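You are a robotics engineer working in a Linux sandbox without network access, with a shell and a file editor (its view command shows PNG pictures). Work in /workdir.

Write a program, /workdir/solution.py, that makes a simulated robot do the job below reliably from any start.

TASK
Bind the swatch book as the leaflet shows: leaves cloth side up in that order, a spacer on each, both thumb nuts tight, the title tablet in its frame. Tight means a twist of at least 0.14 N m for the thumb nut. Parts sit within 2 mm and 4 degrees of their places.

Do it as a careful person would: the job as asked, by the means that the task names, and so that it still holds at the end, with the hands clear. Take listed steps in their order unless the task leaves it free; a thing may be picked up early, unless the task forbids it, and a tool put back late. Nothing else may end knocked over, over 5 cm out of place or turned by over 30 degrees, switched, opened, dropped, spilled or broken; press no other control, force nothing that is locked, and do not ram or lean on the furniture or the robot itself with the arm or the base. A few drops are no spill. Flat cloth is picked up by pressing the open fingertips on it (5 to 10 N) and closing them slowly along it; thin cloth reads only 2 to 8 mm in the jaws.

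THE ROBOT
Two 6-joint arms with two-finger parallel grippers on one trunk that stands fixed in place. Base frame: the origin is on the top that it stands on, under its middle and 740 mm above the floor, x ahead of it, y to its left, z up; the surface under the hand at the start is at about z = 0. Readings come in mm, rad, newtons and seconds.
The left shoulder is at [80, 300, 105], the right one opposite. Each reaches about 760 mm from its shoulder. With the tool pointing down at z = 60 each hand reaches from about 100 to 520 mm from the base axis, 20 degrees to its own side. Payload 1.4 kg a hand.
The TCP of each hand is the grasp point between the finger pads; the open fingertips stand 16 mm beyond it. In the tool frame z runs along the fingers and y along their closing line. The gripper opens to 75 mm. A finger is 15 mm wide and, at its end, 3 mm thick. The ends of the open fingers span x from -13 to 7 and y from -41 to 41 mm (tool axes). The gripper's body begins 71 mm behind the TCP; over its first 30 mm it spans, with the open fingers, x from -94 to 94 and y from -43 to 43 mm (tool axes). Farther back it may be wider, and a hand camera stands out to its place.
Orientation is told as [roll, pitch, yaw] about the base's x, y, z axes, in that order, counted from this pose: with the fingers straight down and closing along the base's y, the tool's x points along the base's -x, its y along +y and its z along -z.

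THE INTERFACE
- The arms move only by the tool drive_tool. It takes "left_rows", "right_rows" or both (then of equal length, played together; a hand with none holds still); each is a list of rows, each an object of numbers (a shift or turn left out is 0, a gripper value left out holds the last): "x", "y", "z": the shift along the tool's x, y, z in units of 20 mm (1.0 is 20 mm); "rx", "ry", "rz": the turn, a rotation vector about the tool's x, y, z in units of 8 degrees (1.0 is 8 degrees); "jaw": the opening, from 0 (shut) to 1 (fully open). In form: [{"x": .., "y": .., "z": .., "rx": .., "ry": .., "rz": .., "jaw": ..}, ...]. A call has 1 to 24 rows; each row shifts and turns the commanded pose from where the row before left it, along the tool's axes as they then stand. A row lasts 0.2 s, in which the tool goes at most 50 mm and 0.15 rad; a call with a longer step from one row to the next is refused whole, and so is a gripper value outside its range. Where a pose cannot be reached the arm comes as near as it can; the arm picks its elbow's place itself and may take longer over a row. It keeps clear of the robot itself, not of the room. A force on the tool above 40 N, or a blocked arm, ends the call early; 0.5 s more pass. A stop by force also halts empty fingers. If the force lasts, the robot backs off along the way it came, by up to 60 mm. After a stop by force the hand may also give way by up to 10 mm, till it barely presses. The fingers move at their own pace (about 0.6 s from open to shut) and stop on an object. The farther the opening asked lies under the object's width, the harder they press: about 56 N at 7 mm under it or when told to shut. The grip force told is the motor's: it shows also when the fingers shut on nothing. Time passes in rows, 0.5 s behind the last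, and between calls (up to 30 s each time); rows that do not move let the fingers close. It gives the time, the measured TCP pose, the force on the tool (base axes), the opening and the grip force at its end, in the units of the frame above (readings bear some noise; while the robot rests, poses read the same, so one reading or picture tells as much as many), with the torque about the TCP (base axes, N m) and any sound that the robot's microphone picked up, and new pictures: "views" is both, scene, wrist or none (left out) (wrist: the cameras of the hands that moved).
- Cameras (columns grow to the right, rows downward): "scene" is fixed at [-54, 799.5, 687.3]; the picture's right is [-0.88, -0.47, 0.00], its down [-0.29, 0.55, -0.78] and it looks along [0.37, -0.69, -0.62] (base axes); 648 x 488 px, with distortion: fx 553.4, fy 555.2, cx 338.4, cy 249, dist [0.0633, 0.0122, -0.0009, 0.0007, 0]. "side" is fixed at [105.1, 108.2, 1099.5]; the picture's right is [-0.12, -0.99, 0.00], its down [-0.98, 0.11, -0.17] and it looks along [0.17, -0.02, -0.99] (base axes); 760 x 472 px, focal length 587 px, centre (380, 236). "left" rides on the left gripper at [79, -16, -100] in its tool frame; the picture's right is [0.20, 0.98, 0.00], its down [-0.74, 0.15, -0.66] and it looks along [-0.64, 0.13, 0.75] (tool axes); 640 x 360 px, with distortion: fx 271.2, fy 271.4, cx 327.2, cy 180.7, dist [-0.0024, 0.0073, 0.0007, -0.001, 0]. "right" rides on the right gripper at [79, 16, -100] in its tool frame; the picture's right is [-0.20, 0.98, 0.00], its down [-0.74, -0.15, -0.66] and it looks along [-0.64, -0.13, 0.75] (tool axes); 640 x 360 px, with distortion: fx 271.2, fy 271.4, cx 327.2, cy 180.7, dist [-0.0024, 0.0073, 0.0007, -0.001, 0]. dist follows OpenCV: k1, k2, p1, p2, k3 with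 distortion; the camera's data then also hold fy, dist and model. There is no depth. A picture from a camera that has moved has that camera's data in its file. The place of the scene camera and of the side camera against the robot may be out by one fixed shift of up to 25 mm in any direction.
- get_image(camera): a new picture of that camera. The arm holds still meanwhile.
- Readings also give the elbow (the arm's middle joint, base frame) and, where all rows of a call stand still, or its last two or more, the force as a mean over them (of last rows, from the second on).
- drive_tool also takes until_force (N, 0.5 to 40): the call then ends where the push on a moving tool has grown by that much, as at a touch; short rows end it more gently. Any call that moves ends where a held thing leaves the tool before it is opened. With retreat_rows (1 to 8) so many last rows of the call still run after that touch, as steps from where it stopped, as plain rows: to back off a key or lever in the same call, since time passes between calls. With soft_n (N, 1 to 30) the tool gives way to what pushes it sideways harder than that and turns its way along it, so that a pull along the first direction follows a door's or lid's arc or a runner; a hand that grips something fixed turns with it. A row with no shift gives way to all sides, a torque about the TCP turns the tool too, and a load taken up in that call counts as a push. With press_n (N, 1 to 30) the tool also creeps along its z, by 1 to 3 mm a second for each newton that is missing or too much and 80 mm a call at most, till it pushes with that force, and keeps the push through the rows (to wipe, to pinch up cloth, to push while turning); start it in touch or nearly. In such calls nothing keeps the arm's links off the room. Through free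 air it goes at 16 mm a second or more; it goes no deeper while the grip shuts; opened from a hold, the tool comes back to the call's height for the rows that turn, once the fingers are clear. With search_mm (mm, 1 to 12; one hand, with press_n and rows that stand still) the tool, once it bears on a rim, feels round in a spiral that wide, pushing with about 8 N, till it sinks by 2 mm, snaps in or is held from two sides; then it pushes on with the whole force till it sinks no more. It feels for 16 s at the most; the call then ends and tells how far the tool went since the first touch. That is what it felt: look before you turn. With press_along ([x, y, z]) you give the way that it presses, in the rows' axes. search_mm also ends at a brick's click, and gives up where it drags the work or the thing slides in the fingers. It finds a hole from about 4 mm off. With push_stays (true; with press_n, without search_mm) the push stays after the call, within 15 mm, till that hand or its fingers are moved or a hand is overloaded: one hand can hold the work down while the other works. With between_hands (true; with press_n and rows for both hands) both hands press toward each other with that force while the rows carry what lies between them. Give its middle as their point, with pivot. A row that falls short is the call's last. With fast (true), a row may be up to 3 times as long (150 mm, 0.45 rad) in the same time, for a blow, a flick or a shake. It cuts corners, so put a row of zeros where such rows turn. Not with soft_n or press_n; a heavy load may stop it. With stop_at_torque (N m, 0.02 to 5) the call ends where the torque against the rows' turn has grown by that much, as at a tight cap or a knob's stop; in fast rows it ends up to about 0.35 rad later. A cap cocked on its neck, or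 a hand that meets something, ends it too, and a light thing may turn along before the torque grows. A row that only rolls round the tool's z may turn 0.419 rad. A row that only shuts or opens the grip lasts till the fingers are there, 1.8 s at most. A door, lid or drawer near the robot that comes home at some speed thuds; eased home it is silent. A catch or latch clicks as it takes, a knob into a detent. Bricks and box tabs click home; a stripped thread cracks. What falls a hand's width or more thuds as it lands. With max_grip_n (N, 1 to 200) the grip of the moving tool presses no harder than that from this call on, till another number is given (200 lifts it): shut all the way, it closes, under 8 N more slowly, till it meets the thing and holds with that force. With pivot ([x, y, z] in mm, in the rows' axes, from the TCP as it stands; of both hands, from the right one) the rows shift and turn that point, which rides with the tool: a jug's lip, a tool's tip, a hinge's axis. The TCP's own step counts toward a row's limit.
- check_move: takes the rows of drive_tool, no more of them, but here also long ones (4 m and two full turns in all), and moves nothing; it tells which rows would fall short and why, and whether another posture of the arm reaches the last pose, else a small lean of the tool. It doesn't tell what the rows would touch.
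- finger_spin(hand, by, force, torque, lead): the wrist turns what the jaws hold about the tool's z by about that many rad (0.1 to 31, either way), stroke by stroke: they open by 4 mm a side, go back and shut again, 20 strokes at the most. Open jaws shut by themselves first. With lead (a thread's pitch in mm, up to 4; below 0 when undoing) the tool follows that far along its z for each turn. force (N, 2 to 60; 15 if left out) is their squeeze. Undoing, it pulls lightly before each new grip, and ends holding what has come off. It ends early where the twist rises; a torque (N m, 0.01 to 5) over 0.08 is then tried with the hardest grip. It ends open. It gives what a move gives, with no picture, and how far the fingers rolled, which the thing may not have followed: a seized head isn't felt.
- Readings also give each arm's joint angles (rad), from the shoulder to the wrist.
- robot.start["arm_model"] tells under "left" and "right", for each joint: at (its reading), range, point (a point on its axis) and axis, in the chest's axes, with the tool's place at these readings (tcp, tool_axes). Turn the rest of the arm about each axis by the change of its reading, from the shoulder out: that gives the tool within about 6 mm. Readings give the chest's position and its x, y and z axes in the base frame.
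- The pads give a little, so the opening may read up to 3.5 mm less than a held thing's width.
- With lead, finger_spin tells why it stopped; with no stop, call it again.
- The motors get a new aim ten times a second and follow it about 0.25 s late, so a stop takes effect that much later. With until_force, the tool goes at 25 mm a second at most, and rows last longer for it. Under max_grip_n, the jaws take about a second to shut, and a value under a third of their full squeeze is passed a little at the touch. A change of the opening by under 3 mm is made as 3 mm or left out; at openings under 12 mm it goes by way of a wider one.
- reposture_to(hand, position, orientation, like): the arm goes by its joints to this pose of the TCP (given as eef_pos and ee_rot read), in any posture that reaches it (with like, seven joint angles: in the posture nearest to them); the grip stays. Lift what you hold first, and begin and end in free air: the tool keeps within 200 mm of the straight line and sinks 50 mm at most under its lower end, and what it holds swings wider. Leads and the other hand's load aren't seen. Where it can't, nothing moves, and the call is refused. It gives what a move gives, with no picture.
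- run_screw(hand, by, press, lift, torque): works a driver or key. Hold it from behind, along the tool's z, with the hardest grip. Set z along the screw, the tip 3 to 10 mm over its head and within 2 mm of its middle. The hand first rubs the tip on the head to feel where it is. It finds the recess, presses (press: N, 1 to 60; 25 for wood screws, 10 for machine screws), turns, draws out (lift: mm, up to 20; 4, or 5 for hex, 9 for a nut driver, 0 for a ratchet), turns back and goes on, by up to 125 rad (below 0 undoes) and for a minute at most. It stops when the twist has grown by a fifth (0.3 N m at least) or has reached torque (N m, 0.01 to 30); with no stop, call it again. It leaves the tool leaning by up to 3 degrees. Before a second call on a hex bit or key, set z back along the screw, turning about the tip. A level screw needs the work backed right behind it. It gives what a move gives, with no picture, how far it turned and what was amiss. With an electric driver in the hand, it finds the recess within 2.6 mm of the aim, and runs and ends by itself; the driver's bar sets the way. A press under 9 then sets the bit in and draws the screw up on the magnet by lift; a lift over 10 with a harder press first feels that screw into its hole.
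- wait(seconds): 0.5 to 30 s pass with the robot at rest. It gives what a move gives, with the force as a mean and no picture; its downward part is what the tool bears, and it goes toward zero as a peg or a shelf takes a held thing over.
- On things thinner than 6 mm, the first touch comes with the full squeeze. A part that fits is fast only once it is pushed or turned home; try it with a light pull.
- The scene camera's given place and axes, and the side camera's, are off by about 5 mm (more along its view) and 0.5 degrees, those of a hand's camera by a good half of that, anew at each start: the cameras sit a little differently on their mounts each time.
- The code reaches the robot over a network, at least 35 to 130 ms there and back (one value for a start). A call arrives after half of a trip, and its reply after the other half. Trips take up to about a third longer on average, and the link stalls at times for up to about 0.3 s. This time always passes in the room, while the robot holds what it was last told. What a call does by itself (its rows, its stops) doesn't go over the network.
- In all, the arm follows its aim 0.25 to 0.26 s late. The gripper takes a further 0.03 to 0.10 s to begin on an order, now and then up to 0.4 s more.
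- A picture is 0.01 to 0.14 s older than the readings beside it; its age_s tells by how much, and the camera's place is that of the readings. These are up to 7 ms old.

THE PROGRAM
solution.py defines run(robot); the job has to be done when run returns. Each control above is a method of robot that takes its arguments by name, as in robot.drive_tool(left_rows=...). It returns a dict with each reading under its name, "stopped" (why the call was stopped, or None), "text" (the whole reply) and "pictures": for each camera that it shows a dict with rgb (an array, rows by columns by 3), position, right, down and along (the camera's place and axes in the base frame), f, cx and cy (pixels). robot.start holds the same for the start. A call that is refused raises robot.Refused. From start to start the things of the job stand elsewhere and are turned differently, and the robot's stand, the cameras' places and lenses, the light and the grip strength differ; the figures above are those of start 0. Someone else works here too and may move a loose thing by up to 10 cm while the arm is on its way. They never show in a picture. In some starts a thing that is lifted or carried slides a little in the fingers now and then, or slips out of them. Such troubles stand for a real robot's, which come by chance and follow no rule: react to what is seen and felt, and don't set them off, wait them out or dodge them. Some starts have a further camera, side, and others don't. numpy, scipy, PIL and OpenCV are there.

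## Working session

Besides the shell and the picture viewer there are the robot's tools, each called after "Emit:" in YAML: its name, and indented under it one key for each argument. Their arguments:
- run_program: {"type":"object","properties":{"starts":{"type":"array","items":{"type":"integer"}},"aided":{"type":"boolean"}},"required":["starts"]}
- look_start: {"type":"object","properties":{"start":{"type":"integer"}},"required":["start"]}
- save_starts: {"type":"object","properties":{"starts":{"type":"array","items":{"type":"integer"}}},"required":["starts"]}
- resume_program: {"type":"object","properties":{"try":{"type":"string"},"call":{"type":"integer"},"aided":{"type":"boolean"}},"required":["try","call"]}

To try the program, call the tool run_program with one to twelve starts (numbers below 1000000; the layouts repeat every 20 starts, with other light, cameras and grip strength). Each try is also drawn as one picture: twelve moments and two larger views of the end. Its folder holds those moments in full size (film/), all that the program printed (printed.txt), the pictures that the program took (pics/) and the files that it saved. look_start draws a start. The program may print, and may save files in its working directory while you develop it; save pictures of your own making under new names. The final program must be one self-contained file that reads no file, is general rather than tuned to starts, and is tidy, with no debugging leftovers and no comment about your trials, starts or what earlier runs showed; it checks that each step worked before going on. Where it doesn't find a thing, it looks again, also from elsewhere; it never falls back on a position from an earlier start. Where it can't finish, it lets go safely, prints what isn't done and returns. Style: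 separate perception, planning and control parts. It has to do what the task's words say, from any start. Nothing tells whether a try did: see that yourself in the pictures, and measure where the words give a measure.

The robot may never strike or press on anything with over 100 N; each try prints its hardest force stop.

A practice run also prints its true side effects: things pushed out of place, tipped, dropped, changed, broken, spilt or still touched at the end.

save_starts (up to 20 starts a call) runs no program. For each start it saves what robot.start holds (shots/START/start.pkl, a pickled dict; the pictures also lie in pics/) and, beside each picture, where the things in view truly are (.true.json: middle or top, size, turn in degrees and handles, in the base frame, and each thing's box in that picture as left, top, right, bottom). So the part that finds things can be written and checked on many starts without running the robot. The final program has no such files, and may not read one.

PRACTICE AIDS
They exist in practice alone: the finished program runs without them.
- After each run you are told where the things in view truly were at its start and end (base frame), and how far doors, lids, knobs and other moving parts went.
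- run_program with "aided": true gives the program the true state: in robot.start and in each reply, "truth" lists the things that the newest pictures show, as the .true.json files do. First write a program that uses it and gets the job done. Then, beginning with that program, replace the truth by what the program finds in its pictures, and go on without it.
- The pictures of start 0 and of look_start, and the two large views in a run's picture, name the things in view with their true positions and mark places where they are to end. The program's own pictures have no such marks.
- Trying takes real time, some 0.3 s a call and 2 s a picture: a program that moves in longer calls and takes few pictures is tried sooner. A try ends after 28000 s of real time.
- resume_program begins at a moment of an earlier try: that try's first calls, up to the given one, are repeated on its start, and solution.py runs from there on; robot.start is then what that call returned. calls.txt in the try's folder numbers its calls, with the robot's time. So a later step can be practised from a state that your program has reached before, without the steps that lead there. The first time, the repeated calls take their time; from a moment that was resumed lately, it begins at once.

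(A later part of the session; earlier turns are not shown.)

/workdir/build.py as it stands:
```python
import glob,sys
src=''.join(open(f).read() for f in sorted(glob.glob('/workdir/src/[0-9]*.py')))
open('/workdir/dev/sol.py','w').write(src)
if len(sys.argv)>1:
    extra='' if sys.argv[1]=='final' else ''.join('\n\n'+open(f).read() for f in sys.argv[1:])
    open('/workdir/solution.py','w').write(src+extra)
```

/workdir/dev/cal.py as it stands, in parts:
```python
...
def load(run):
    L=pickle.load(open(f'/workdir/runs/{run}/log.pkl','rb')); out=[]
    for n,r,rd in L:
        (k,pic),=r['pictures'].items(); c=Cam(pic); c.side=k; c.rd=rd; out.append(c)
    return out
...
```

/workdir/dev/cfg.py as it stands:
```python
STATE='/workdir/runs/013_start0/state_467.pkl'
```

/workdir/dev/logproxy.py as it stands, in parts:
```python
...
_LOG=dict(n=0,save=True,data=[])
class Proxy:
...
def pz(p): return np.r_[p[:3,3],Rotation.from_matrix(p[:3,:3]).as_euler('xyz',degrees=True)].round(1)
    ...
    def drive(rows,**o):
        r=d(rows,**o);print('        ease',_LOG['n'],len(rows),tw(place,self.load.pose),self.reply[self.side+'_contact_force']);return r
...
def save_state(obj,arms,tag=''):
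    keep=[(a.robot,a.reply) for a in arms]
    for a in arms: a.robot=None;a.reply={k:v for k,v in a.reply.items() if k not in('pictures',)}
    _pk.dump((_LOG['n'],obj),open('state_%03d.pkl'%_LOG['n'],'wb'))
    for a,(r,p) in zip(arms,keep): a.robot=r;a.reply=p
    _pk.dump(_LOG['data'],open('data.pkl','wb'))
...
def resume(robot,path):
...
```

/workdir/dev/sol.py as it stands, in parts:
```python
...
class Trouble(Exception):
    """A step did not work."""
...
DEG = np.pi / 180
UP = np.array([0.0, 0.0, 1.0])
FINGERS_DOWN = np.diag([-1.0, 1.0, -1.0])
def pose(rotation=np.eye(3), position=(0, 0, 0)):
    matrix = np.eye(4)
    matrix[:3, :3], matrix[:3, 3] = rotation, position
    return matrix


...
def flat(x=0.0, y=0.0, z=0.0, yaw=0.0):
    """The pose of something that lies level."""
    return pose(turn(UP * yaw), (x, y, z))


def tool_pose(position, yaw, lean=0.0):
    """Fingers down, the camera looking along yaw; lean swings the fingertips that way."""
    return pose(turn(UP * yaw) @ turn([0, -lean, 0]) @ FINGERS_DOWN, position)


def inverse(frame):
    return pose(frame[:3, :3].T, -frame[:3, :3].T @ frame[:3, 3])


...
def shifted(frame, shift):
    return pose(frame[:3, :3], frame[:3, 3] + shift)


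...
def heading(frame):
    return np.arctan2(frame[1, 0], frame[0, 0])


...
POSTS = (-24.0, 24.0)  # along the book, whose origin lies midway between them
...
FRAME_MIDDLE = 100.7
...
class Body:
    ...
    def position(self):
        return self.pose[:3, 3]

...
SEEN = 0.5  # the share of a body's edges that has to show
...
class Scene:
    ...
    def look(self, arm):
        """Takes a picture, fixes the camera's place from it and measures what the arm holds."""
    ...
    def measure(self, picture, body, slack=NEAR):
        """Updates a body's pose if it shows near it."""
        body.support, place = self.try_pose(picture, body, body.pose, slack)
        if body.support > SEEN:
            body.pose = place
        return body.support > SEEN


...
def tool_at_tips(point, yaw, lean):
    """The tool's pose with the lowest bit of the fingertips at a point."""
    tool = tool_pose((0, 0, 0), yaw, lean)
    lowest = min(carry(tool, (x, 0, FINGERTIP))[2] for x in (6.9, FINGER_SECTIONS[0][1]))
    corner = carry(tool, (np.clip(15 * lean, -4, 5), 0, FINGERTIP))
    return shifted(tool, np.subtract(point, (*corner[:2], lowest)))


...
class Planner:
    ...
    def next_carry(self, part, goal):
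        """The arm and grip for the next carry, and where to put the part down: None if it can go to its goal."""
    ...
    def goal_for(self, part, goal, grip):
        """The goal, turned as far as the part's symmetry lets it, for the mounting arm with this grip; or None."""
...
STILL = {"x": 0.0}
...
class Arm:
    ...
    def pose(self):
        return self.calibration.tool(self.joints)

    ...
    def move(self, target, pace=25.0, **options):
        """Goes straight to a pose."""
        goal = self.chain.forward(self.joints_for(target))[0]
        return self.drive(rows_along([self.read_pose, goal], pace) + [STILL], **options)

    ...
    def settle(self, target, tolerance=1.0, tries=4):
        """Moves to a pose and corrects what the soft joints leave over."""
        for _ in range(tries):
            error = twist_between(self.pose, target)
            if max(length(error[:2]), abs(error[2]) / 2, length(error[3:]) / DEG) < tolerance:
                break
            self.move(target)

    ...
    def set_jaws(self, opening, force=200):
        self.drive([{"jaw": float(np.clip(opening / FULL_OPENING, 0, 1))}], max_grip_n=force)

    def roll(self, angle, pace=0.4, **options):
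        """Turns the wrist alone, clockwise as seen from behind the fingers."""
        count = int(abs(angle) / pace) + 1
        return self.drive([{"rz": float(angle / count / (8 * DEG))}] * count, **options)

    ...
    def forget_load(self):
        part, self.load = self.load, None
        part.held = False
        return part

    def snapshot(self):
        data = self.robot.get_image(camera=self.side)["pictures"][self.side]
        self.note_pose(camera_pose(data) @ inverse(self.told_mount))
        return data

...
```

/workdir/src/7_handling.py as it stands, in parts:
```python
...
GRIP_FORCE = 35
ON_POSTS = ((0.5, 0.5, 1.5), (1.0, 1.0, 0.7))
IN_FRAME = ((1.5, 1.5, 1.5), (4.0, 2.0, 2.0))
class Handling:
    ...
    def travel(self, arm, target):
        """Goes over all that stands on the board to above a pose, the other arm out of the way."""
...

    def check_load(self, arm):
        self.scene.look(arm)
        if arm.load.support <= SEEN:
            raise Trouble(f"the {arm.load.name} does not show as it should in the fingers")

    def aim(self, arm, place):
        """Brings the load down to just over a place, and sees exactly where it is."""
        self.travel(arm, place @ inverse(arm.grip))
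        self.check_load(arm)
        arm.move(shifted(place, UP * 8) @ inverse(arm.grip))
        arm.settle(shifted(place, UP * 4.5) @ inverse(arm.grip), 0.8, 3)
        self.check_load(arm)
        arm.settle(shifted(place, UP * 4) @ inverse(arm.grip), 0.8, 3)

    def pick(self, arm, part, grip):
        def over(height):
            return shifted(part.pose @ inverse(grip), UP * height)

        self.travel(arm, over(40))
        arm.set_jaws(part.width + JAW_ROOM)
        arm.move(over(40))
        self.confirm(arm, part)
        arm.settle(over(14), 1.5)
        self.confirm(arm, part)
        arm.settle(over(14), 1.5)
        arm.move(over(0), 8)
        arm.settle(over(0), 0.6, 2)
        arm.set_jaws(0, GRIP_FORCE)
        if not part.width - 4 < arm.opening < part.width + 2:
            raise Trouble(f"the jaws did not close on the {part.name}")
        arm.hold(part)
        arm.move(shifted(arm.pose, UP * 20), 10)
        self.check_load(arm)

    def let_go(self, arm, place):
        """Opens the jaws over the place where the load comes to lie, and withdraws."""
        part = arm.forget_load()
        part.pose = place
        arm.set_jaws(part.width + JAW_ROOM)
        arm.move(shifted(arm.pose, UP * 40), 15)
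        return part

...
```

```bash
cd /workdir && cut -c1-330 runs/017_start0/printed.txt | grep -v "^right_\|^chest" | head -150
```

```text
[[-2.58  3.02]
 [-1.54  2.06]
 [ 0.03  3.05]
 [-1.54  1.54]
 [ 0.03  3.11]
 [-2.06  2.06]]
467 == pick left nut t 580.1
  look 471 left tool [390.5 119.2  67. ] innov [ 0.29  1.5   0.49 -0.2  -0.27  0.09] n 508 sup 0.83 t0.7 F [-8.0, 4.9, -2.4]
      measure nut sup 0.92 [390.5 117.8   6.    0.   -0.   -0. ] d [-0.49 -0.24  0.    0.   -0.   -0.  ] mid [390.5 117.8  13. ] TRUE [391.0, 118.0, 13.0] yaw 172.0 tilt 0
  look 473 left tool [391.6 118.1  40.3] innov [ 0.41  0.49  0.25 -0.05  0.08  0.02] n 565 sup 0.85 t0.8 F [-2.4, 2.3, 0.6]
      measure nut sup 0.80 [389.9 117.6   6.    0.   -0.   -0. ] d [-0.57 -0.12  0.    0.   -0.   -0.  ] mid [389.9 117.6  13. ] TRUE [391.0, 118.0, 13.0] yaw 172.0 tilt 0
      jaws 478 21.0 32.6
  look 480 left tool [388.6 118.8  39.2] innov [ 0.22 -0.05 -0.11  0.01  0.01 -0.04] n 543 sup 0.85 t0.8 F [-0.1, 0.3, -1.9]
      load nut sup 0.71 [388.5 118.9  20.4   0.2   0.5  -0.1] dgrip [-0. -0.  0. -0.  0.  0.] mid [388.5 118.9  27.4] TRUE [390.0, 119.0, 27.0] yaw 172.0 tilt 0
slide 0.41680947873029855
  look 483 left tool [331.4 170.3  90.6] innov [-0.5  -0.21  0.   -0.04 -0.15 -0.01] n 1124 sup 0.86 t0.8 F [4.6, -2.4, 1.4]
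      load nut sup 0.80 [331.6 170.2  71.9  -0.1  -0.1 -25. ] dgrip [-0. -0.  0.  0.  0. -0.] mid [331.6 170.2  78.9] TRUE [333.0, 170.0, 79.0] yaw 147.0 tilt 0
  look 486 left tool [329.5 171.7  74. ] innov [ 0.28  0.2   0.18 -0.15 -0.07 -0.09] n 1107 sup 0.84 t0.9 F [-5.1, 2.4, -1.8]
      load nut sup 0.56 [329.6 171.7  55.2  -0.    0.2 -25.5] dgrip [-0. -0.  0. -0. -0.  0.] mid [329.7 171.7  62.2] TRUE [331.0, 171.0, 62.0] yaw 147.0 tilt 0
        ease start [-0.35  0.7   7.24  0.03  0.16 -0.11]
        ease 487 3 [ 0.72 -0.23  6.18  0.03 -0.04 -0.15] [-2.4, 0.2, -1.4]
        ease 488 3 [ 0.21 -0.24  3.27  0.03 -0.03 -0.15] [0.9, -0.4, 0.0]
        ease 489 3 [ 0.8  -0.37  1.33 -0.09 -0.29 -0.21] [1.3, -0.8, 2.0]
        ease 490 3 [ 0.67 -0.56  1.26 -0.02 -0.49  0.19] [1.7, -0.3, 3.2]
        ease 491 3 [ 0.89  0.18  1.2  -0.   -0.19  0.25] [-0.2, 0.4, 3.5]
        ease 492 10 [ 0.52 -0.15  1.18 -0.44 -0.25 -0.32] [2.3, -2.0, 4.4]
        ease 493 10 [ 0.14 -0.51  1.37  0.15 -0.13  0.14] [1.5, 0.1, 3.2]
eased False
  look 494 left tool [330.3 171.   68.2] innov [ 0.34  0.55  0.01 -0.13  0.09  0.1 ] n 1136 sup 0.85 t0.9 F [1.5, 0.1, 3.2]
      load nut sup 0.68 [330.6 171.2  49.5   0.   -0.1 -25.1] dgrip [0. 0. 0. 0. 0. 0.] mid [330.6 171.2  56.5] TRUE [332.0, 171.0, 57.0] yaw 147.0 tilt 0
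slide 0.39609322799687324 [{'name': 'thumb nut', 'centre': [332.0, 171.0, 57.0], 'size': [22.0, 22.0, 14.0], 'yaw': 147.0, 'tilt': 0, 'foot_top_z': [50.0, 64.0]}]
    stroke 495 t 621.3 j6 -1.807 tool [ 329.1  170.4   66.2 -179.2    0.5   44.1] F [4.0, -2.8, 2.8] T [-0.11, -0.01, 0.06] w 20.7 32.0 None
    open 496 t 622.3 j6 -1.813 tool [ 327.9  170.3   65.6 -179.     0.9   43.8] F [1.3, -0.6, 2.0] T [0.03, 0.01, -0.07] w 31.8 0.2 None
    back 497 t 625.0 j6 1.664 tool [ 330.7  173.5   65.4  178.1    0.9 -100.8] F [3.5, -0.6, 1.6] T [-0.01, -0.03, -0.04] w 31.8 0.1 None
    settled 499 t 626.9 j6 1.670 tool [ 329.6  170.8   64.  -180.    -0.1 -100.6] F [1.0, -0.6, 1.1] T [0.03, 0.04, 0.03] w 31.8 0.2 None
  look 500 left tool [329.1 171.   64.4] innov [-0.51  0.2   0.45  0.05 -0.5  -0.1 ] n 439 sup 0.81 t0.5 F [1.0, -0.6, 1.1]
      measure nut sup 1.00 [329.8 170.9  47.8   0.   -0.   -0. ] d [-0.17 -0.06  0.43  0.   -0.   -0.  ] mid [329.8 170.9  54.8] TRUE [329.0, 172.0, 55.0] yaw 26.0 tilt 0
      jaws 501 21.3 9.8
    shut 501 t 629.5 j6 1.665 tool [ 329.7  170.2   65.  -179.5   -0.4 -100.8] F [-0.2, -0.2, 0.0] T [0.05, 0.0, -0.02] w 21.3 9.8 None
    stroke 502 t 632.9 j6 -1.655 tool [329.7 172.   63.8 179.3  -0.1  52.8] F [6.3, -2.9, 1.8] T [0.07, 0.04, 0.06] w 21.0 15.7 None
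    open 503 t 634.0 j6 -1.656 tool [327.2 169.7  62.1 179.3   0.9  52.6] F [2.5, 0.1, 0.8] T [0.03, -0.04, 0.0] w 32.1 0.0 None
    back 504 t 636.6 j6 1.658 tool [ 329.7  169.3   65.  -179.3   -0.1 -101.5] F [4.2, -1.2, 0.1] T [-0.07, 0.08, -0.02] w 32.1 0.1 None
    settled 506 t 638.6 j6 1.653 tool [ 329.   171.8   63.3  179.8   -0.1 -101.3] F [-1.6, 0.5, -0.5] T [-0.01, 0.04, -0.01] w 32.1 0.1 None
  look 507 left tool [328.8 172.1  63.3] innov [-0.15  0.34 -0.02 -0.   -0.15  0.03] n 451 sup 0.84 t0.5 F [-1.6, 0.5, -0.5]
      measure nut sup 1.00 [329.7 170.9  47.2   0.   -0.   -0. ] d [-0.28 -0.08 -0.63  0.   -0.   -0.  ] mid [329.7 170.9  54.2] TRUE [329.0, 171.0, 55.0] yaw -171.0 tilt 0
      jaws 508 21.0 15.8
    shut 508 t 641.0 j6 1.652 tool [ 330.6  171.3   62.9  179.8   -0.1 -101.4] F [-0.9, 0.4, 0.6] T [0.01, 0.03, 0.0] w 21.0 15.8 None
    stroke 509 t 644.0 j6 -1.652 tool [329.6 169.8  61.9 180.    0.6  52.9] F [5.4, -2.6, 1.5] T [-0.06, -0.12, 0.07] w 21.0 15.1 None
    open 510 t 645.2 j6 -1.654 tool [ 327.5  169.3   60.3 -179.8    1.    52.7] F [1.4, 0.0, -0.3] T [0.02, -0.01, 0.03] w 32.1 0.0 None
    back 511 t 647.8 j6 1.658 tool [ 330.7  170.6   62.4  180.     0.  -101.3] F [5.4, -1.7, 0.2] T [0.02, 0.01, -0.05] w 32.1 0.0 None
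    settled 513 t 649.8 j6 1.659 tool [ 330.4  170.8   63.6  180.    -0.1 -101.1] F [0.4, -0.2, 0.1] T [-0.01, -0.01, 0.01] w 32.1 0.1 None
  look 514 left tool [329.8 171.   64. ] innov [-0.65  0.16  0.38  0.06 -0.17 -0.05] n 447 sup 0.86 t0.5 F [0.4, -0.2, 0.1]
      measure nut sup 1.00 [329.9 170.9  46.7   0.   -0.   -0. ] d [-0.06 -0.06 -0.48  0.   -0.   -0.  ] mid [329.9 170.9  53.7] TRUE [330.0, 171.0, 54.0] yaw -19.0 tilt 0
      jaws 515 21.3 15.7
    shut 515 t 652.2 j6 1.658 tool [ 330.5  171.    63.8 -180.    -0.1 -101.2] F [1.6, -1.1, -0.5] T [-0.03, -0.04, 0.04] w 21.3 15.7 None
    stroke 516 t 655.2 j6 -1.662 tool [ 329.6  170.6   62.8 -179.9    0.7   52.5] F [3.5, -1.8, 1.8] T [-0.05, -0.03, 0.09] w 21.0 15.4 None
    open 517 t 656.2 j6 -1.660 tool [ 328.   169.9   62.2 -179.7    0.7   52.4] F [1.5, 0.1, 0.6] T [0.06, -0.06, -0.04] w 32.1 0.0 None
    back 518 t 658.8 j6 1.657 tool [ 330.5  171.3   65.1 -180.     0.1 -101.3] F [-4.0, -0.5, -1.2] T [-0.05, 0.06, -0.03] w 32.1 0.1 None
    settled 518 t 658.8 j6 1.657 tool [ 330.5  171.3   65.1 -180.     0.1 -101.3] F [-4.0, -0.5, -1.2] T [-0.05, 0.06, -0.03] w 32.1 0.1 None
  look 519 left tool [329.8 171.2  65.4] innov [-0.7  -0.13  0.29 -0.05 -0.09 -0.07] n 443 sup 0.81 t0.5 F [-4.0, -0.5, -1.2]
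      measure nut sup 1.00 [329.7 171.   46.4   0.   -0.   -0. ] d [-0.27 -0.05 -0.31  0.   -0.   -0.  ] mid [329.7 171.   53.4] TRUE [329.0, 172.0, 53.0] yaw 135.0 tilt 0
      jaws 520 21.3 15.6
    shut 520 t 661.1 j6 1.656 tool [ 329.9  171.    65.3 -180.    -0.  -101.4] F [1.0, -0.2, 0.5] T [0.01, 0.01, 0.03] w 21.3 15.6 None
    stroke 521 t 664.3 j6 -1.655 tool [329.3 170.7  64.4 179.9   0.5  52.8] F [2.2, -0.1, -0.7] T [0.0, -0.03, 0.1] w 21.3 16.3 None
    open 522 t 665.3 j6 -1.654 tool [328.6 169.5  63.7 179.9   0.7  52.7] F [2.0, 0.5, -0.1] T [0.05, -0.07, 0.0] w 32.4 0.0 None
    back 523 t 667.9 j6 1.653 tool [ 329.3  170.6   64.9  179.8   -0.1 -101.6] F [1.8, -0.8, -0.8] T [0.0, -0.04, -0.04] w 32.4 0.1 None
    settled 524 t 668.9 j6 1.655 tool [ 329.9  171.4   64.2 -180.     0.2 -101.5] F [2.7, -1.2, 0.4] T [-0.05, 0.04, -0.04] w 32.4 0.0 None
  look 525 left tool [329.8 171.7  64.4] innov [-0.16  0.3   0.18 -0.04 -0.13  0.08] n 447 sup 0.84 t0.5 F [2.7, -1.2, 0.4]
      measure nut sup 1.00 [329.5 170.9  45.3  -0.   -0.    0. ] d [-0.49 -0.06 -1.14 -0.   -0.01  0.  ] mid [329.5 170.9  52.3] TRUE [329.0, 172.0, 53.0] yaw -70.0 tilt 0
      jaws 526 21.3 16.2
    shut 526 t 671.2 j6 1.654 tool [ 330.   172.1   64.1 -180.     0.2 -101.4] F [0.1, 0.2, 0.6] T [0.07, 0.02, 0.03] w 21.3 16.2 None
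    stroke 527 t 674.2 j6 -1.660 tool [329.  170.3  63.  179.9   0.6  52.5] F [-0.7, 0.7, 2.5] T [-0.02, -0.07, 0.09] w 21.3 16.5 None
    open 528 t 675.2 j6 -1.658 tool [ 326.2  170.    61.2 -179.9    1.    52.5] F [-2.5, 3.1, -0.7] T [0.05, 0.0, -0.02] w 32.4 0.1 None
    back 529 t 677.9 j6 1.657 tool [ 330.9  171.4   64.1 -179.9    0.1 -101.2] F [0.3, -0.2, -2.7] T [-0.05, -0.05, -0.06] w 32.4 0.0 None
    settled 531 t 679.9 j6 1.659 tool [ 329.9  170.9   64.8 -179.9    0.1 -101.3] F [-1.1, 0.6, -0.5] T [-0.06, -0.02, -0.05] w 32.4 0.0 None
  look 532 left tool [329.6 171.   64.5] innov [-0.27  0.15 -0.36  0.   -0.07  0.08] n 440 sup 0.79 t0.5 F [-1.1, 0.6, -0.5]
      measure nut sup 0.96 [329.6 171.   44.7  -0.   -0.    0. ] d [-0.36 -0.04 -0.54 -0.   -0.01 -0.  ] mid [329.6 171.   51.7] TRUE [329.0, 171.0, 52.0] yaw 85.0 tilt 0
      jaws 533 21.3 15.3
    shut 533 t 682.2 j6 1.658 tool [ 330.1  171.4   65.2  179.9   -0.  -101.2] F [0.4, -0.3, 0.5] T [0.06, -0.04, 0.01] w 21.3 15.3 None
    stroke 534 t 685.6 j6 -1.662 tool [329.2 170.7  63.7 180.    0.8  52.6] F [4.2, -2.6, 2.8] T [-0.02, 0.09, 0.07] w 21.0 14.3 None
    open 535 t 686.6 j6 -1.663 tool [329.1 170.6  63.5 180.    0.8  52.5] F [1.0, 0.1, 0.4] T [0.06, -0.04, 0.0] w 32.1 0.1 None
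    back 536 t 689.2 j6 1.662 tool [ 330.9  171.5   64.3 -180.    -0.2 -100.8] F [-3.0, 0.2, -1.0] T [0.03, 0.01, -0.04] w 32.1 0.0 None
    settled 537 t 690.2 j6 1.663 tool [ 329.8  171.5   64.3 -179.9    0.1 -100.9] F [3.1, -0.7, 0.8] T [-0.02, 0.01, 0.03] w 32.1 0.0 None
  look 538 left tool [329.4 171.5  64.1] innov [-0.36  0.03 -0.23  0.01 -0.05  0.02] n 441 sup 0.81 t0.5 F [3.1, -0.7, 0.8]
      measure nut sup 1.00 [329.6 171.   44.2  -0.   -0.    0. ] d [-0.44 -0.05 -0.51 -0.   -0.01  0.  ] mid [329.6 171.   51.2] TRUE [329.0, 171.0, 52.0] yaw -118.0 tilt 0
      jaws 539 21.0 13.0
    shut 539 t 692.5 j6 1.664 tool [ 329.7  171.6   64.4 -180.     0.2 -101. ] F [0.2, -0.3, 0.4] T [-0.01, -0.01, -0.02] w 21.0 13.0 None
    stroke 540 t 695.6 j6 -1.657 tool [ 329.   170.5   63.3 -180.     0.6   52.6] F [4.6, -3.6, 3.5] T [0.0, 0.17, 0.09] w 21.0 13.1 None
    open 541 t 696.6 j6 -1.656 tool [ 326.6  169.7   61.4 -179.7    0.7   52.4] F [1.0, 0.9, -0.5] T [0.01, -0.06, 0.0] w 31.8 0.0 None
    back 542 t 699.3 j6 1.659 tool [ 329.2  169.5   64.3 -179.9    0.1 -101.5] F [0.3, 0.3, -0.6] T [-0.07, -0.05, -0.06] w 31.8 0.1 None
    settled 543 t 700.3 j6 1.655 tool [ 329.5  171.6   64.2  179.9    0.  -101.3] F [0.6, 0.6, -0.5] T [0.0, -0.04, 0.02] w 31.8 0.1 None
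  look 544 left tool [329.3 171.7  64.2] innov [-0.27  0.11  0.    0.01 -0.17 -0.11] n 447 sup 0.79 t0.5 F [0.6, 0.6, -0.5]
      measure nut sup 1.00 [329.7 171.   44.3  -0.   -0.    0. ] d [-0.29 -0.01  0.11 -0.   -0.01  0.  ] mid [329.7 171.   51.3] TRUE [329.0, 171.0, 51.0] yaw 37.0 tilt 0
      jaws 545 21.0 15.5
    shut 545 t 702.7 j6 1.654 tool [ 330.1  172.1   64.5 -180.     0.  -101.3] F [0.7, -0.7, 0.1] T [0.01, -0.04, -0.03] w 21.0 15.5 None
    stroke 546 t 705.7 j6 -1.662 tool [328.6 169.9  63.4 179.9   1.1  52.6] F [5.1, -3.5, 1.5] T [0.0, 0.08, 0.08] w 21.0 15.8 None
    open 547 t 706.7 j6 -1.663 tool [329.1 170.4  63.1 179.9   1.1  52.6] F [1.4, -0.8, 1.3] T [0.03, -0.04, 0.02] w 31.8 0.0 None
    back 548 t 709.3 j6 1.658 tool [ 330.7  171.6   65.   179.9   -0.1 -101.1] F [6.9, -1.7, 0.7] T [-0.04, 0.07, -0.05] w 31.8 0.1 None
    settled 550 t 711.5 j6 1.666 tool [ 330.4  172.1   63.8  179.9    0.1 -100.6] F [-2.5, -0.1, -0.9] T [0.03, 0.05, 0.01] w 31.8 0.0 None
  look 551 left tool [330.1 171.9  63.8] innov [-0.3  -0.23  0.06 -0.01 -0.12 -0.05] n 434 sup 0.79 t0.5 F [-2.5, -0.1, -0.9]
      measure nut sup 1.00 [329.6 170.9  42.9   0.   -0.   -0. ] d [-0.45 -0.06 -1.47  0.   -0.01  0.  ] mid [329.6 170.9  49.9] TRUE [329.0, 172.0, 51.0] yaw -170.0 tilt 0
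      jaws 552 21.0 15.6
    shut 552 t 713.9 j6 1.660 tool [ 330.   171.6   64.2 -180.    -0.2 -100.9] F [0.8, 0.8, 0.2] T [0.0, -0.01, 0.02] w 21.0 15.6 None
    stroke 553 t 716.8 j6 -1.654 tool [328.8 169.9  62.9 179.7   0.6  52.8] F [3.0, -1.8, 2.1] T [-0.05, 0.01, 0.07] w 21.0 15.2 None
    open 554 t 717.9 j6 -1.660 tool [328.3 169.1  62.6 179.8   1.1  52.5] F [1.2, 0.9, 1.2] T [0.02, -0.03, 0.02] w 31.8 0.1 None
    back 555 t 720.5 j6 1.660 tool [ 330.3  170.4   63.6 -179.9   -0.2 -101.1] F [3.2, -1.7, 1.2] T [0.02, 0.05, -0.03] w 31.8 0.1 None
    settled 555 t 720.5 j6 1.660 tool [ 330.3  170.4   63.6 -179.9   -0.2 -101.1] F [3.2, -1.7, 1.2] T [0.02, 0.05, -0.03] w 31.8 0.1 None
  look 556 left tool [329.9 170.8  63.7] innov [-0.39  0.33  0.1   0.06 -0.13 -0.11] n 443 sup 0.84 t0.5 F [3.2, -1.7, 1.2]
      measure nut sup 0.96 [329.7 171.   43.1  -0.   -0.    0. ] d [-0.28 -0.01  0.26 -0.   -0.    0.  ] mid [329.7 171.   50.1] TRUE [329.0, 171.0, 50.0] yaw -16.0 tilt 0
      jaws 557 21.3 15.1
    shut 557 t 722.8 j6 1.660 tool [ 329.5  170.7   63.4  179.9   -0.1 -101.2] F [-1.4, -0.1, 0.0] T [0.0, 0.01, 0.06] w 21.3 15.1 None
    stroke 558 t 725.8 j6 -1.652 tool [329.6 171.5  62.1 180.    0.1  52.9] F [-3.8, 3.4, 0.2] T [-0.07, -0.09, 0.12] w 21.3 15.0 None
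    open 559 t 726.8 j6 -1.651 tool [327.5 169.1  61.  180.    0.7  52.7] F [1.5, -0.1, 1.6] T [0.04, -0.04, 0.07] w 32.4 0.0 None
    back 560 t 729.6 j6 1.652 tool [ 330.   170.    63.9 -180.    -0.1 -101.8] F [2.5, -1.5, 1.3] T [0.07, 0.04, -0.05] w 32.4 0.2 None
    settled 562 t 731.6 j6 1.645 tool [ 329.5  171.3   64.5 -179.9   -0.  -102. ] F [1.5, -1.0, 1.6] T [0.01, 0.03, 0.02] w 32.4 0.0 None
  look 563 left tool [329.4 171.1  64.5] innov [-0.12 -0.22  0.08 -0.06 -0.15 -0.07] n 445 sup 0.81 t0.5 F [1.5, -1.0, 1.6]
      measure nut sup 1.00 [329.8 171.   42.3   0.   -0.    0. ] d [-0.19 -0.03 -0.82  0.   -0.    0.  ] mid [329.8 171.   49.3] TRUE [329.0, 171.0, 49.0] yaw 138.0 tilt 0
      jaws 564 21.3 15.5
    shut 564 t 733.9 j6 1.645 tool [ 329.8  171.5   64.7 -179.9   -0.  -101.9] F [0.1, -0.7, -0.5] T [-0.03, 0.0, 0.05] w 21.3 15.5 None
   STOPPED 565 drive_tool stopped in row 4 (left hand): the torque grew by the amount asked; the commanded pose is now the measured one
    stroke 565 t 735.6 j6 0.688 tool [ 329.6  170.7   64.2  180.    -0.2 -159.6] F [1.2, 0.1, 0.3] T [0.08, 0.02, -0.06] w 21.0 14.0 stopped in row 4 (left hand): the torque grew by the amount asked; the commanded pose is now the measured one
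t: 735.6
left_eef_pos: [329.7, 175.9, 62.0]
left_ee_rot: [0.053, 0.024, 0.337]
left_contact_force: [1.2, 0.1, 0.3]
left_ft_torque: [0.08, 0.02, -0.06]
left_gripper_width: 21.0
left_grasp_force: 14.0
left_joint angles: [0.351, 0.295, 0.0, 1.744, 1.155, 1.595, 0.688]
left_elbow: [150.9, 267.0, 357.8]
left joints allow a turn about the tool's z of: [2.967, -1.396]
stopped in row 4 (left hand): the torque grew by the amount asked; the commanded pose is now the measured one
    still 566 t 736.6 j6 0.688 tool [ 329.6  170.7   64.2  180.    -0.2 -159.6] F [1.4, -0.4, 1.0] T [0.06, 0.01, -0.01] w 21.0 14.0 None
  look 567 left tool [329.6 171.7  64.3] innov [ 0.07  1.06  0.15 -0.22 -0.21 -0.21] n 1018 sup 0.79 t0.8 F [1.4, -0.4, 1.0]
[{'name': 'thumb nut', 'centre': [329.0, 171.0, 49.0], 'size': [22.0, 22.0, 14.0], 'yaw': 101.0, 'tilt': 0, 'foot_top_z': [42.0, 56.0]}]
      jaws 568 20.7 54.6
    hard 568 t 739.0 j6 0.688 tool [ 329.4  171.5   64.5 -179.8   -0.1 -159.8] F [-1.1, 0.9, 0.0] T [0.02, 0.02, 0.02] w 20.7 54.6 None
   STOPPED 569 drive_tool stopped in row 3 (left hand): the torque grew by the amount asked; the commanded pose is now the measured one
    slow 569 t 740.5 j6 0.649 tool [ 329.8  171.2   64.5 -179.9   -0.  -162.3] F [1.8, 0.3, -0.8] T [-0.04, -0.01, -0.03] w 20.7 53.8 stopped in row 3 (left hand): the torque grew by the amount asked; the commanded pose is now the measured one
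    still 570 t 741.5 j6 0.649 tool [ 329.7  171.    64.5 -179.8    0.1 -162.4] F [0.6, 0.6, 0.2] T [-0.04, 0.01, 0.04] w 20.7 54.7 None
  look 571 left tool [330.  171.6  64.3] innov [ 0.28  0.54 -0.17 -0.07 -0.05  0.02] n 1039 sup 0.80 t0.7 F [0.6, 0.6, 0.2]
[{'name': 'thumb nut', 'centre': [330.0, 171.0, 49.0], 'size': [22.0, 22.0, 14.0], 'yaw': 98.0, 'tilt': 0, 'foot_top_z': [42.0, 56.0]}]
    open 572 t 743.5 j6 0.647 tool [ 330.   171.3   64.4 -179.8    0.1 -162.4] F [0.9, 1.0, 0.6] T [-0.01, 0.0, 0.06] w 34.5 0.1 None
  look 574 left tool [329.5 172.3  92.5] innov [-0.07  0.27 -0.07 -0.13 -0.15 -0.03] n 903 sup 0.73 t0.7 F [0.4, 0.4, -0.7]
      measure nut sup 1.00 [329.2 171.8  41.9  -0.   -0.    0. ] d [-0.59  0.88 -0.45 -0.01 -0.01 -0.  ] mid [329.2 171.8  48.9] TRUE [330.0, 171.0, 49.0] yaw 98.0 tilt 0
[{'name': 'thumb nut', 'centre': [330.0, 171.0, 49.0], 'size': [22.0, 22.0, 14.0], 'yaw': 98.0, 'tilt': 0, 'foot_top_z': [42.0, 56.0]}]
574 == pick left nut t 744.9
  look 578 left tool [472.1  90.5  69. ] innov [-0.37  0.88  0.56 -0.02  0.23  0.05] n 250 sup 0.92 t0.2 F [1.1, 1.0, 0.9]
      measure nut sup 0.69 [470.1  89.1   6.   -0.   -0.    0. ] d [-1.92 -0.87  0.   -0.   -0.    0.  ] mid [470.1  89.1  13. ] TRUE [472.0, 90.0, 13.0] yaw 7.0 tilt 0
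  look 580 left tool [468.2  88.5  42.6] innov [-0.2   0.43  0.09 -0.1   0.02 -0.16] n 247 sup 0.89 t0.1 F [-0.3, 0.2, 1.2]
```

```bash
cd /workdir && cut -c1-250 runs/017_start0/printed.txt | grep -v "^right_\|^chest" | sed -n '150,215p' | grep -v "open \|back \|settled\|shut \|jaws"; python - <<'E'
p='src/7_handling.py';s=open(p).read()
old=s[s.index("    def check_load(self, arm):"):s.index("    def pick(self")]
new='''    def check_load(self, arm):
        picture = self.scene.look(arm)
        if arm.load.support <= SEEN:
            raise Trouble(f"the {arm.load.name} does not show as it should in the fingers")
        return picture

    def aim(self, arm, base, offset):
        """Brings the load down to just over a place on a base, and sees exactly where both are."""
        def over(height):
            return shifted(base.pose @ offset, UP * height) @ inverse(arm.grip)

        self.travel(arm, over(0))
        self.scene.measure(self.check_load(arm), base, PLAY)
        arm.move(over(8))
        arm.settle(over(4.5), 0.8, 3)
        self.scene.measure(self.check_load(arm), base, PLAY)
        arm.settle(over(4), 0.8, 3)
        return base.pose @ offset

'''
s=s.replace(old,new).replace("ON_POSTS = (","PLAY = ((0.7, 0.7, 0.3), (0.1, 0.1, 0.4))\nON_POSTS = (")
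open(p,'w').write(s)
E
cat > dev/x6.py <<'E'
def _truth(word):
    T=_LOG.get('truth') or []
    T=T.get('things',T) if isinstance(T,dict) else T
    return [(t['centre'],t['yaw'],t['tilt']) for t in T if word in t['name'] and t['centre'][2]>30][:2]
def tell(arm,tag):
    r=arm.reply;print('   ',tag,_LOG['n'],'t',r['t'],'j6 %.3f'%arm.joints[5],'tool',pz(arm.pose),'F',r['left_contact_force'],'T',r['left_ft_torque'],'w',r['left_gripper_width'],r['left_grasp_force'],r['stopped'])
def extra(arm): print([l for l in arm.reply['text'].split('\n') if not l.startswith(('left_','right_','chest','t:'))])
def search(arm,mm,n):
    arm.drive([STILL]*2,press_n=n,search_mm=mm);tell(arm,'search');extra(arm)
def seat(H,arm,cover):
    part=arm.load
    rim=H.aim(arm,cover,flat(FRAME_MIDDLE,0,7.2));print('cover truth',_truth('front'),'rim',pz(rim))
    arm.settle(shifted(rim,(1.8,1.0,1.5))@inverse(arm.grip),0.6,3);tell(arm,'near')
    search(arm,4,5)
    H.scene.look(arm);print(_truth('front'))
    H.let_go(arm,shifted(rim,UP*-3))
    for yaw in (0,50,-50):
        if yaw: arm.move(shifted(tool_pose(part.position,(-90+yaw)*DEG,10*DEG),UP*55))
        pic=H.scene.look(arm);H.scene.measure(pic,cover,PLAY);part.pose=cover.pose@flat(FRAME_MIDDLE,0,4.2);H.scene.measure(pic,part,IN_FRAME)
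def screw(H,arm,cover,k,goal):
    nut=arm.load
    tips=H.aim(arm,cover,flat(POSTS[k],0,12,heading(goal)-heading(cover.pose)));print('tips',pz(tips))
    arm.settle(shifted(tips,(-2,1.5,1.5))@inverse(arm.grip),0.6,3);tell(arm,'near')
    search(arm,5,5)
    H.scene.look(arm);print(_truth('nut'))
    axis=tips[:3,3]*(1,1,0)+UP*42.5
    for k in range(13):
        free=arm.roll((arm.joints[5]+1.97)*1.07,stop_at_torque=0.12);tell(arm,'stroke')
        if not free: break
        if arm.load: arm.forget_load()
        arm.set_jaws(30)
        arm.roll((arm.joints[5]-1.97)*1.07);tell(arm,'back')
        arm.settle(tool_at_tips(axis+(0,0,5),heading(arm.pose@pose(FINGERS_DOWN)),0),1.3,2)
        if k%4==0: pic=H.scene.look(arm);nut.pose=flat(*axis[:2],nut.position[2]);H.scene.measure(pic,nut,((0.3,0.3,3),(.1,.1,.01)))
        arm.set_jaws(0,20);tell(arm,'shut')
    if arm.load: arm.forget_load()
    if arm.joints[5]<-0.5:
        arm.set_jaws(30);arm.roll(-2);arm.settle(tool_at_tips(axis+(0,0,5),heading(arm.pose@pose(FINGERS_DOWN)),0),1.0,2)
    arm.set_jaws(0,200);tell(arm,'hard');H.scene.look(arm);print(_truth('nut'))
    for k in range(22):
        arm.drive([{'rz':0.015/(8*DEG)},STILL,STILL] if k<14 else [{'rz':0.05/(8*DEG)},STILL,STILL]);tell(arm,'ramp')
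        if k%3==2: arm.snapshot();print(_truth('nut'),_truth('front'))
    arm.set_jaws(35);tell(arm,'open')
    arm.move(shifted(arm.pose, UP * 30), 15)
    H.scene.measure(H.scene.look(arm), nut, ((0.5, 0.5, 3), (.1, .1, 0.01)));print(_truth('nut'))
def run(robot):
    robot,H=resume(robot,STATE);scene,P,arms=H.scene,H.planner,H.arms
    cover=[p for p in scene.parts if p.kind=='front cover'][0]
    for name in ('tablet','nut'):
      try:
        part=max([p for p in scene.parts if p.name==name and not p.fitted],key=lambda p:p.position[1])
        goal=cover.pose@(flat(POSTS[0],0,4.5) if name=='nut' else flat(FRAME_MIDDLE,0,4.2))
        arm,grip,spot=P.next_carry(part,goal)
        if name=='tablet': grip=inverse(tool_at_tips((0,0,2.6),0,0))
        H.pick(arm,part,grip)
        if name=='nut': screw(H,arm,cover,0,P.goal_for(part,goal,arm.grip))
        else: seat(H,arm,cover)
      except Exception: _tb.print_exc(file=_sys.stdout)
    save_state(H,arms)
E
python build.py dev/logproxy.py dev/x6.py dev/cfg.py
```

```text
  look 580 left tool [468.2  88.5  42.6] innov [-0.2   0.43  0.09 -0.1   0.02 -0.16] n 247 sup 0.89 t0.1 F [-0.3, 0.2, 1.2]
      measure nut sup 0.67 [469.9  89.4   6.   -0.    0.    0. ] d [-0.22  0.27 -0.01 -0.    0.    0.  ] mid [469.9  89.4  13. ] TRUE [472.0, 90.0, 13.0] yaw 7.0 tilt 0
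  look 586 left tool [468.   90.4  43.3] innov [ 0.04  0.24 -0.35 -0.02  0.02 -0.14] n 175 sup 0.98 t0.2 F [4.0, -2.3, -0.8]
      load nut sup 0.84 [468.6  90.5  22.4   0.3   0.5  -0.3] dgrip [-0.  0.  0.  0. -0. -0.] mid [468.7  90.4  29.4] TRUE [472.0, 90.0, 31.0] yaw 6.0 tilt 0
slide 3.9979803446657285
586 == put_down left nut t 758.1
  look 590 left tool [224.    1.2  48.2] innov [ 0.58  0.86 -1.31  0.44 -0.33  0.11] n 815 sup 0.77 t0.5 F [-0.2, 0.9, 0.5]
      load nut sup 0.77 [224.2   0.4  27.4   0.4   0.  -90.2] dgrip [-0.  0.  0.  0. -0.  0.] mid [224.1   0.4  34.4] TRUE [224.0, -2.0, 36.0] yaw -84.0 tilt 0
  look 595 left tool [226.4   2.2  63.6] innov [-0.51 -0.16 -0.5   0.15  0.14 -0.21] n 767 sup 0.81 t0.5 F [0.2, 0.4, -0.2]
      measure nut sup 0.57 [225.1  -1.4   6.   -0.    0.  -90. ] d [-0.01 -1.37 -0.    0.    0.   -0.  ] mid [225.1  -1.4  13. ] TRUE [225.0, -2.0, 13.0] yaw -84.0 tilt 0
595 == pick left nut t 769.7
  look 600 left tool [226.   -2.5  67.6] innov [ 0.54  0.13 -0.69 -0.05  0.13 -0.08] n 707 sup 0.78 t0.5 F [0.5, 0.0, 0.7]
      measure nut sup 0.69 [224.3  -1.9   6.    0.    0.  -90. ] d [-0.82 -0.51 -0.    0.   -0.   -0.  ] mid [224.3  -1.9  13. ] TRUE [225.0, -2.0, 13.0] yaw -84.0 tilt 0
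  look 602 left tool [224.8  -1.3  41.4] innov [ 0.36  0.4  -0.29  0.1   0.14 -0.07] n 792 sup 0.78 t0.5 F [0.0, -1.1, 0.7]
      measure nut sup 0.62 [224.8  -2.2   6.    0.    0.  -90. ] d [ 0.49 -0.27  0.   -0.   -0.   -0.  ] mid [224.8  -2.2  13. ] TRUE [225.0, -2.0, 13.0] yaw -84.0 tilt 0
  look 608 left tool [224.6  -1.2  42.2] innov [ 0.02 -0.09 -0.33  0.01  0.06 -0.05] n 726 sup 0.80 t0.5 F [-0.2, 0.6, -0.7]
      load nut sup 0.70 [224.3   0.2  21.4  -0.2   0.5 -90.1] dgrip [-0.  0.  0. -0. -0. -0.] mid [224.3   0.1  28.4] TRUE [224.0, 0.0, 29.0] yaw -84.0 tilt 0
slide 1.303971529929407
  look 611 left tool [330.9 119.6  91.7] innov [-0.33 -0.31  0.43 -0.12 -0.19  0.  ] n 1047 sup 0.79 t0.8 F [-2.1, 0.8, -0.6]
      load nut sup 0.72 [329.8 120.1  71.    0.   -0.5 -33.1] dgrip [-0. -0.  0.  0.  0.  0.] mid [329.8 120.2  78. ] TRUE [329.0, 120.0, 79.0] yaw -27.0 tilt 1
  look 616 left tool [331.5 123.1  74.6] innov [ 0.24  0.62 -0.09  0.01  0.04  0.02] n 1122 sup 0.83 t0.9 F [1.3, -1.5, 0.0]
      load nut sup 0.64 [330.2 123.9  53.9  -0.2   0.2 -32.9] dgrip [-0.  0.  0.  0. -0.  0.] mid [330.3 123.9  60.9] TRUE [330.0, 124.0, 62.0] yaw -27.0 tilt 0
        ease start [0.16 0.54 6.11 0.2  0.05 0.04]
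        ease 618 3 [ 0.09  0.25  3.07 -0.09  0.04  0.1 ] [3.9, -1.6, 1.0]
        ease 619 3 [-0.   -0.61  0.9  -0.25  0.01  0.04] [2.3, -0.1, 0.5]
        ease 620 3 [-0.23 -0.09 -0.28 -0.15 -0.25  0.04] [1.9, -0.9, 0.8]
eased True
  look 621 left tool [331.1 122.7  68.4] innov [ 0.26  0.4  -0.03 -0.03  0.15  0.05] n 1191 sup 0.79 t0.8 F [1.9, -0.9, 0.8]
      load nut sup 0.56 [329.9 123.4  47.7  -0.1  -0.2 -32.9] dgrip [-0. -0. -0.  0.  0.  0.] mid [329.9 123.5  54.7] TRUE [330.0, 124.0, 55.0] yaw -27.0 tilt 0
slide 1.4163504074899416 [{'name': 'thumb nut', 'centre': [330.0, 124.0, 55.0], 'size': [22.0, 22.0, 14.0], 'yaw': -27.0, 'tilt': 0, 'foot_top_z': [48.0, 62.0]}, {'name': 'thumb nut', 'centre': [330.0, 172.0, 49.0], 'size': [22.0, 22.0, 14.0], 'yaw':
    stroke 622 t 802.0 j6 -1.823 tool [ 329.1  122.    68.5 -179.9    1.    36.5] F [6.6, -4.0, 0.3] T [-0.02, 0.06, 0.09] w 21.0 32.8 None
  look 626 left tool [330.2 124.6  64.5] innov [ 0.01  1.02  0.32  0.02 -0.43  0.11] n 437 sup 0.81 t0.5 F [0.3, -0.9, 0.3]
      measure nut sup 0.36 [330.  123.   47.7   0.    0.    0. ] d [0. 0. 0. 0. 0. 0.] mid [330.  123.   54.7] TRUE [330.0, 124.0, 55.0] yaw -136.0 tilt 0
    stroke 628 t 811.6 j6 -1.677 tool [328.  121.9  63.8 179.6   0.4  44.3] F [3.7, -3.2, 1.7] T [0.02, 0.12, 0.08] w 21.0 31.6 None
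  look 632 left tool [329.7 123.4  64.8] innov [-0.37 -0.14  0.16  0.02 -0.15 -0.14] n 437 sup 0.82 t0.5 F [0.7, -1.0, -0.6]
      measure nut sup 0.24 [330.  123.   47.7   0.    0.    0. ] d [0. 0. 0. 0. 0. 0.] mid [330.  123.   54.7] TRUE [329.0, 124.0, 55.0] yaw 15.0 tilt 0
    stroke 634 t 821.2 j6 -1.683 tool [329.  122.6  63.8 179.4   0.5  44.2] F [6.3, -3.4, 2.8] T [0.0, 0.21, 0.07] w 21.0 30.6 None
  look 637 left tool [329.6 122.9  64.6] innov [-0.19  0.5   0.1  -0.01 -0.06  0.  ] n 426 sup 0.85 t0.5 F [4.4, -1.8, 0.7]
      measure nut sup 0.28 [330.  123.   47.7   0.    0.    0. ] d [0. 0. 0. 0. 0. 0.] mid [330.  123.   54.7] TRUE [329.0, 124.0, 54.0] yaw 169.0 tilt 0
    stroke 639 t 829.8 j6 -1.672 tool [329.2 123.2  63.6 179.6   0.1  44.7] F [1.8, 0.3, 0.3] T [0.04, 0.06, 0.11] w 21.0 30.7 None
  look 644 left tool [330.  123.1  64.1] innov [-0.07  0.09  0.1   0.02 -0.11  0.04] n 432 sup 0.82 t0.5 F [-2.0, 0.6, 0.6]
      measure nut sup 0.16 [330.  123.   47.7   0.    0.    0. ] d [0. 0. 0. 0. 0. 0.] mid [330.  123.   54.7] TRUE [329.0, 124.0, 53.0] yaw -37.0 tilt 0
    stroke 646 t 839.9 j6 -1.683 tool [329.6 122.3  63.  179.8   0.5  44.2] F [3.5, -3.8, 2.0] T [0.04, 0.07, 0.09] w 20.7 31.2 None
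```

Emit:
resume_program:
  try: "013_start0"
  call: 467
  aided: true

```text
start 0: the program ran to its end; ended at 805 s after 135 calls; force stops 0; side effects: none; picture: runs/018_start0/film.png
truly, at the start (base frame, mm): red swatch leaf middle [410.0, -215.0, 17.0], turned 0.0 degrees; card spacer middle [255.0, 470.0, 16.0], turned -90.0 degrees; yellow swatch leaf middle [410.0, 305.0, 17.0], turned 0.0 degrees; card spacer middle [255.0, 360.0, 16.0], turned -90.0 degrees; green swatch leaf middle [410.0, -305.0, 17.0], turned 0.0 degrees; card spacer middle [255.0, 250.0, 16.0], turned -90.0 degrees; blue swatch leaf middle [410.0, 485.0, 17.0], turned 0.0 degrees; card spacer middle [255.0, -180.0, 16.0], turned -90.0 degrees; purple swatch leaf middle [410.0, 395.0, 17.0], turned 0.0 degrees; card spacer middle [255.0, -290.0, 16.0], turned -90.0 degrees; front cover middle [412.0, -125.0, 18.0], turned 0.0 degrees; title tablet middle [455.0, 170.0, 17.0], turned -90.0 degrees; thumb nut middle [472.0, 90.0, 13.0], turned 7.0 degrees; thumb nut middle [391.0, 118.0, 13.0], turned 172.0 degrees; binding board middle [370.0, 90.0, 7.0], turned -90.0 degrees; back cover middle [330.0, 88.0, 28.0], turned -90.0 degrees
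truly, at the end (base frame, mm): red swatch leaf middle [330.0, 91.0, 13.0], turned -90.0 degrees; card spacer middle [331.0, 148.0, 14.0], turned 89.0 degrees; yellow swatch leaf middle [330.0, 91.0, 18.0], turned -91.0 degrees; card spacer middle [330.0, 148.0, 19.0], turned -91.0 degrees; green swatch leaf middle [330.0, 91.0, 24.0], turned -91.0 degrees; card spacer middle [330.0, 147.0, 25.0], turned -91.0 degrees; blue swatch leaf middle [330.0, 91.0, 29.0], turned -91.0 degrees; card spacer middle [330.0, 148.0, 30.0], turned -91.0 degrees; purple swatch leaf middle [331.0, 91.0, 35.0], turned -90.0 degrees; card spacer middle [330.0, 148.0, 36.0], turned -90.0 degrees; front cover middle [331.0, 89.0, 41.0], turned -89.0 degrees; title tablet middle [332.0, 48.0, 44.0], turned -89.0 degrees; thumb nut middle [472.0, 90.0, 13.0], turned 7.0 degrees; thumb nut middle [331.0, 172.0, 49.0], turned 110.0 degrees; back cover middle [330.0, 89.0, 28.0], turned -90.0 degrees; binding board middle [370.0, 90.0, 7.0], turned -90.0 degrees
mp 583 t 787.7 j6 -0.587 tool [ 331.1  170.    62.8 -179.9    0.6  117.7] F [1.5, -0.7, 0.8] T [0.04, 0.01, 0.18] w 20.4 53.9 None
    ramp 584 t 788.9 j6 -0.606 tool [ 331.2  170.1   62.8 -179.7    0.6  116.7] F [1.5, -0.5, 0.6] T [0.1, -0.13, 0.16] w 20.4 54.1 None
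    ramp 585 t 790.1 j6 -0.616 tool [ 331.2  170.1   62.8 -179.7    0.5  116. ] F [0.3, 0.8, 0.6] T [0.08, -0.08, 0.22] w 20.4 54.0 None
[([331.0, 172.0, 49.0], 132.0, 0)] [([331.0, 89.0, 41.0], -89.0, 0)]
    ramp 587 t 791.4 j6 -0.630 tool [ 331.2  169.9   62.7 -179.7    0.5  115.1] F [0.7, 0.1, 1.2] T [0.13, -0.19, 0.16] w 20.4 54.6 None
    ramp 588 t 792.6 j6 -0.641 tool [ 331.1  169.9   62.7 -179.8    0.5  114.3] F [1.7, -0.9, 1.0] T [0.09, -0.03, 0.17] w 20.4 54.2 None
    ramp 589 t 793.8 j6 -0.680 tool [ 331.   169.8   62.6 -179.8    0.6  111.9] F [1.3, -1.1, 1.7] T [0.15, -0.13, 0.16] w 20.4 54.3 None
[([331.0, 172.0, 49.0], 128.0, 0)] [([331.0, 89.0, 41.0], -89.0, 0)]
    ramp 591 t 795.1 j6 -0.724 tool [ 330.9  169.9   62.8 -179.7    0.5  109.1] F [1.1, 0.5, 0.5] T [0.05, -0.12, 0.22] w 20.4 53.6 None
    ramp 592 t 796.3 j6 -0.767 tool [ 330.9  169.8   62.6 -179.7    0.7  106.4] F [1.8, -0.8, 1.3] T [0.07, -0.11, 0.23] w 20.4 54.0 None
    ramp 593 t 797.5 j6 -0.812 tool [ 330.7  170.    62.6 -179.8    0.6  103.5] F [1.6, -0.8, 0.3] T [0.02, 0.0, 0.26] w 20.4 54.4 None
[([331.0, 172.0, 49.0], 120.0, 0)] [([331.0, 89.0, 41.0], -89.0, 0)]
    ramp 595 t 798.8 j6 -0.860 tool [ 330.7  170.1   62.7 -179.8    0.9  100.6] F [0.0, -0.3, 0.9] T [0.04, -0.05, 0.27] w 20.4 54.3 None
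    ramp 596 t 800.0 j6 -0.899 tool [ 330.7  170.1   62.6 -179.7    0.8   98.2] F [0.9, 0.6, 0.5] T [-0.02, -0.15, 0.3] w 20.4 54.4 None
    ramp 597 t 801.2 j6 -0.947 tool [ 330.6  170.1   62.6 -180.     0.8   95.1] F [1.7, -1.3, 0.3] T [0.1, -0.02, 0.34] w 20.4 54.1 None
[([331.0, 172.0, 49.0], 112.0, 0)] [([331.0, 89.0, 41.0], -89.0, 0)]
    ramp 599 t 802.5 j6 -0.985 tool [ 330.7  170.    62.6 -179.8    0.6   92.7] F [0.7, -0.7, 0.2] T [-0.06, -0.17, 0.32] w 20.4 54.4 None
    open 600 t 803.5 j6 -1.026 tool [ 330.9  170.7   62.  -179.6    0.8   90.5] F [1.2, -0.2, -0.2] T [0.0, -0.01, 0.06] w 35.4 0.2 None
  look 602 left tool [328.4 169.9  89.6] innov [0.23 0.25 0.25 0.06 0.02 0.2 ] n 694 sup 0.84 t0.5 F [0.9, 0.2, -0.9]
      measure nut sup 0.00 [330.5 171.6  41.4   0.   -0.   -0. ] d [0. 0. 0. 0. 0. 0.] mid [330.5 171.6  48.4] TRUE [331.0, 172.0, 49.0] yaw 110.0 tilt 0
[([331.0, 172.0, 49.0], 110.0, 0)]
```

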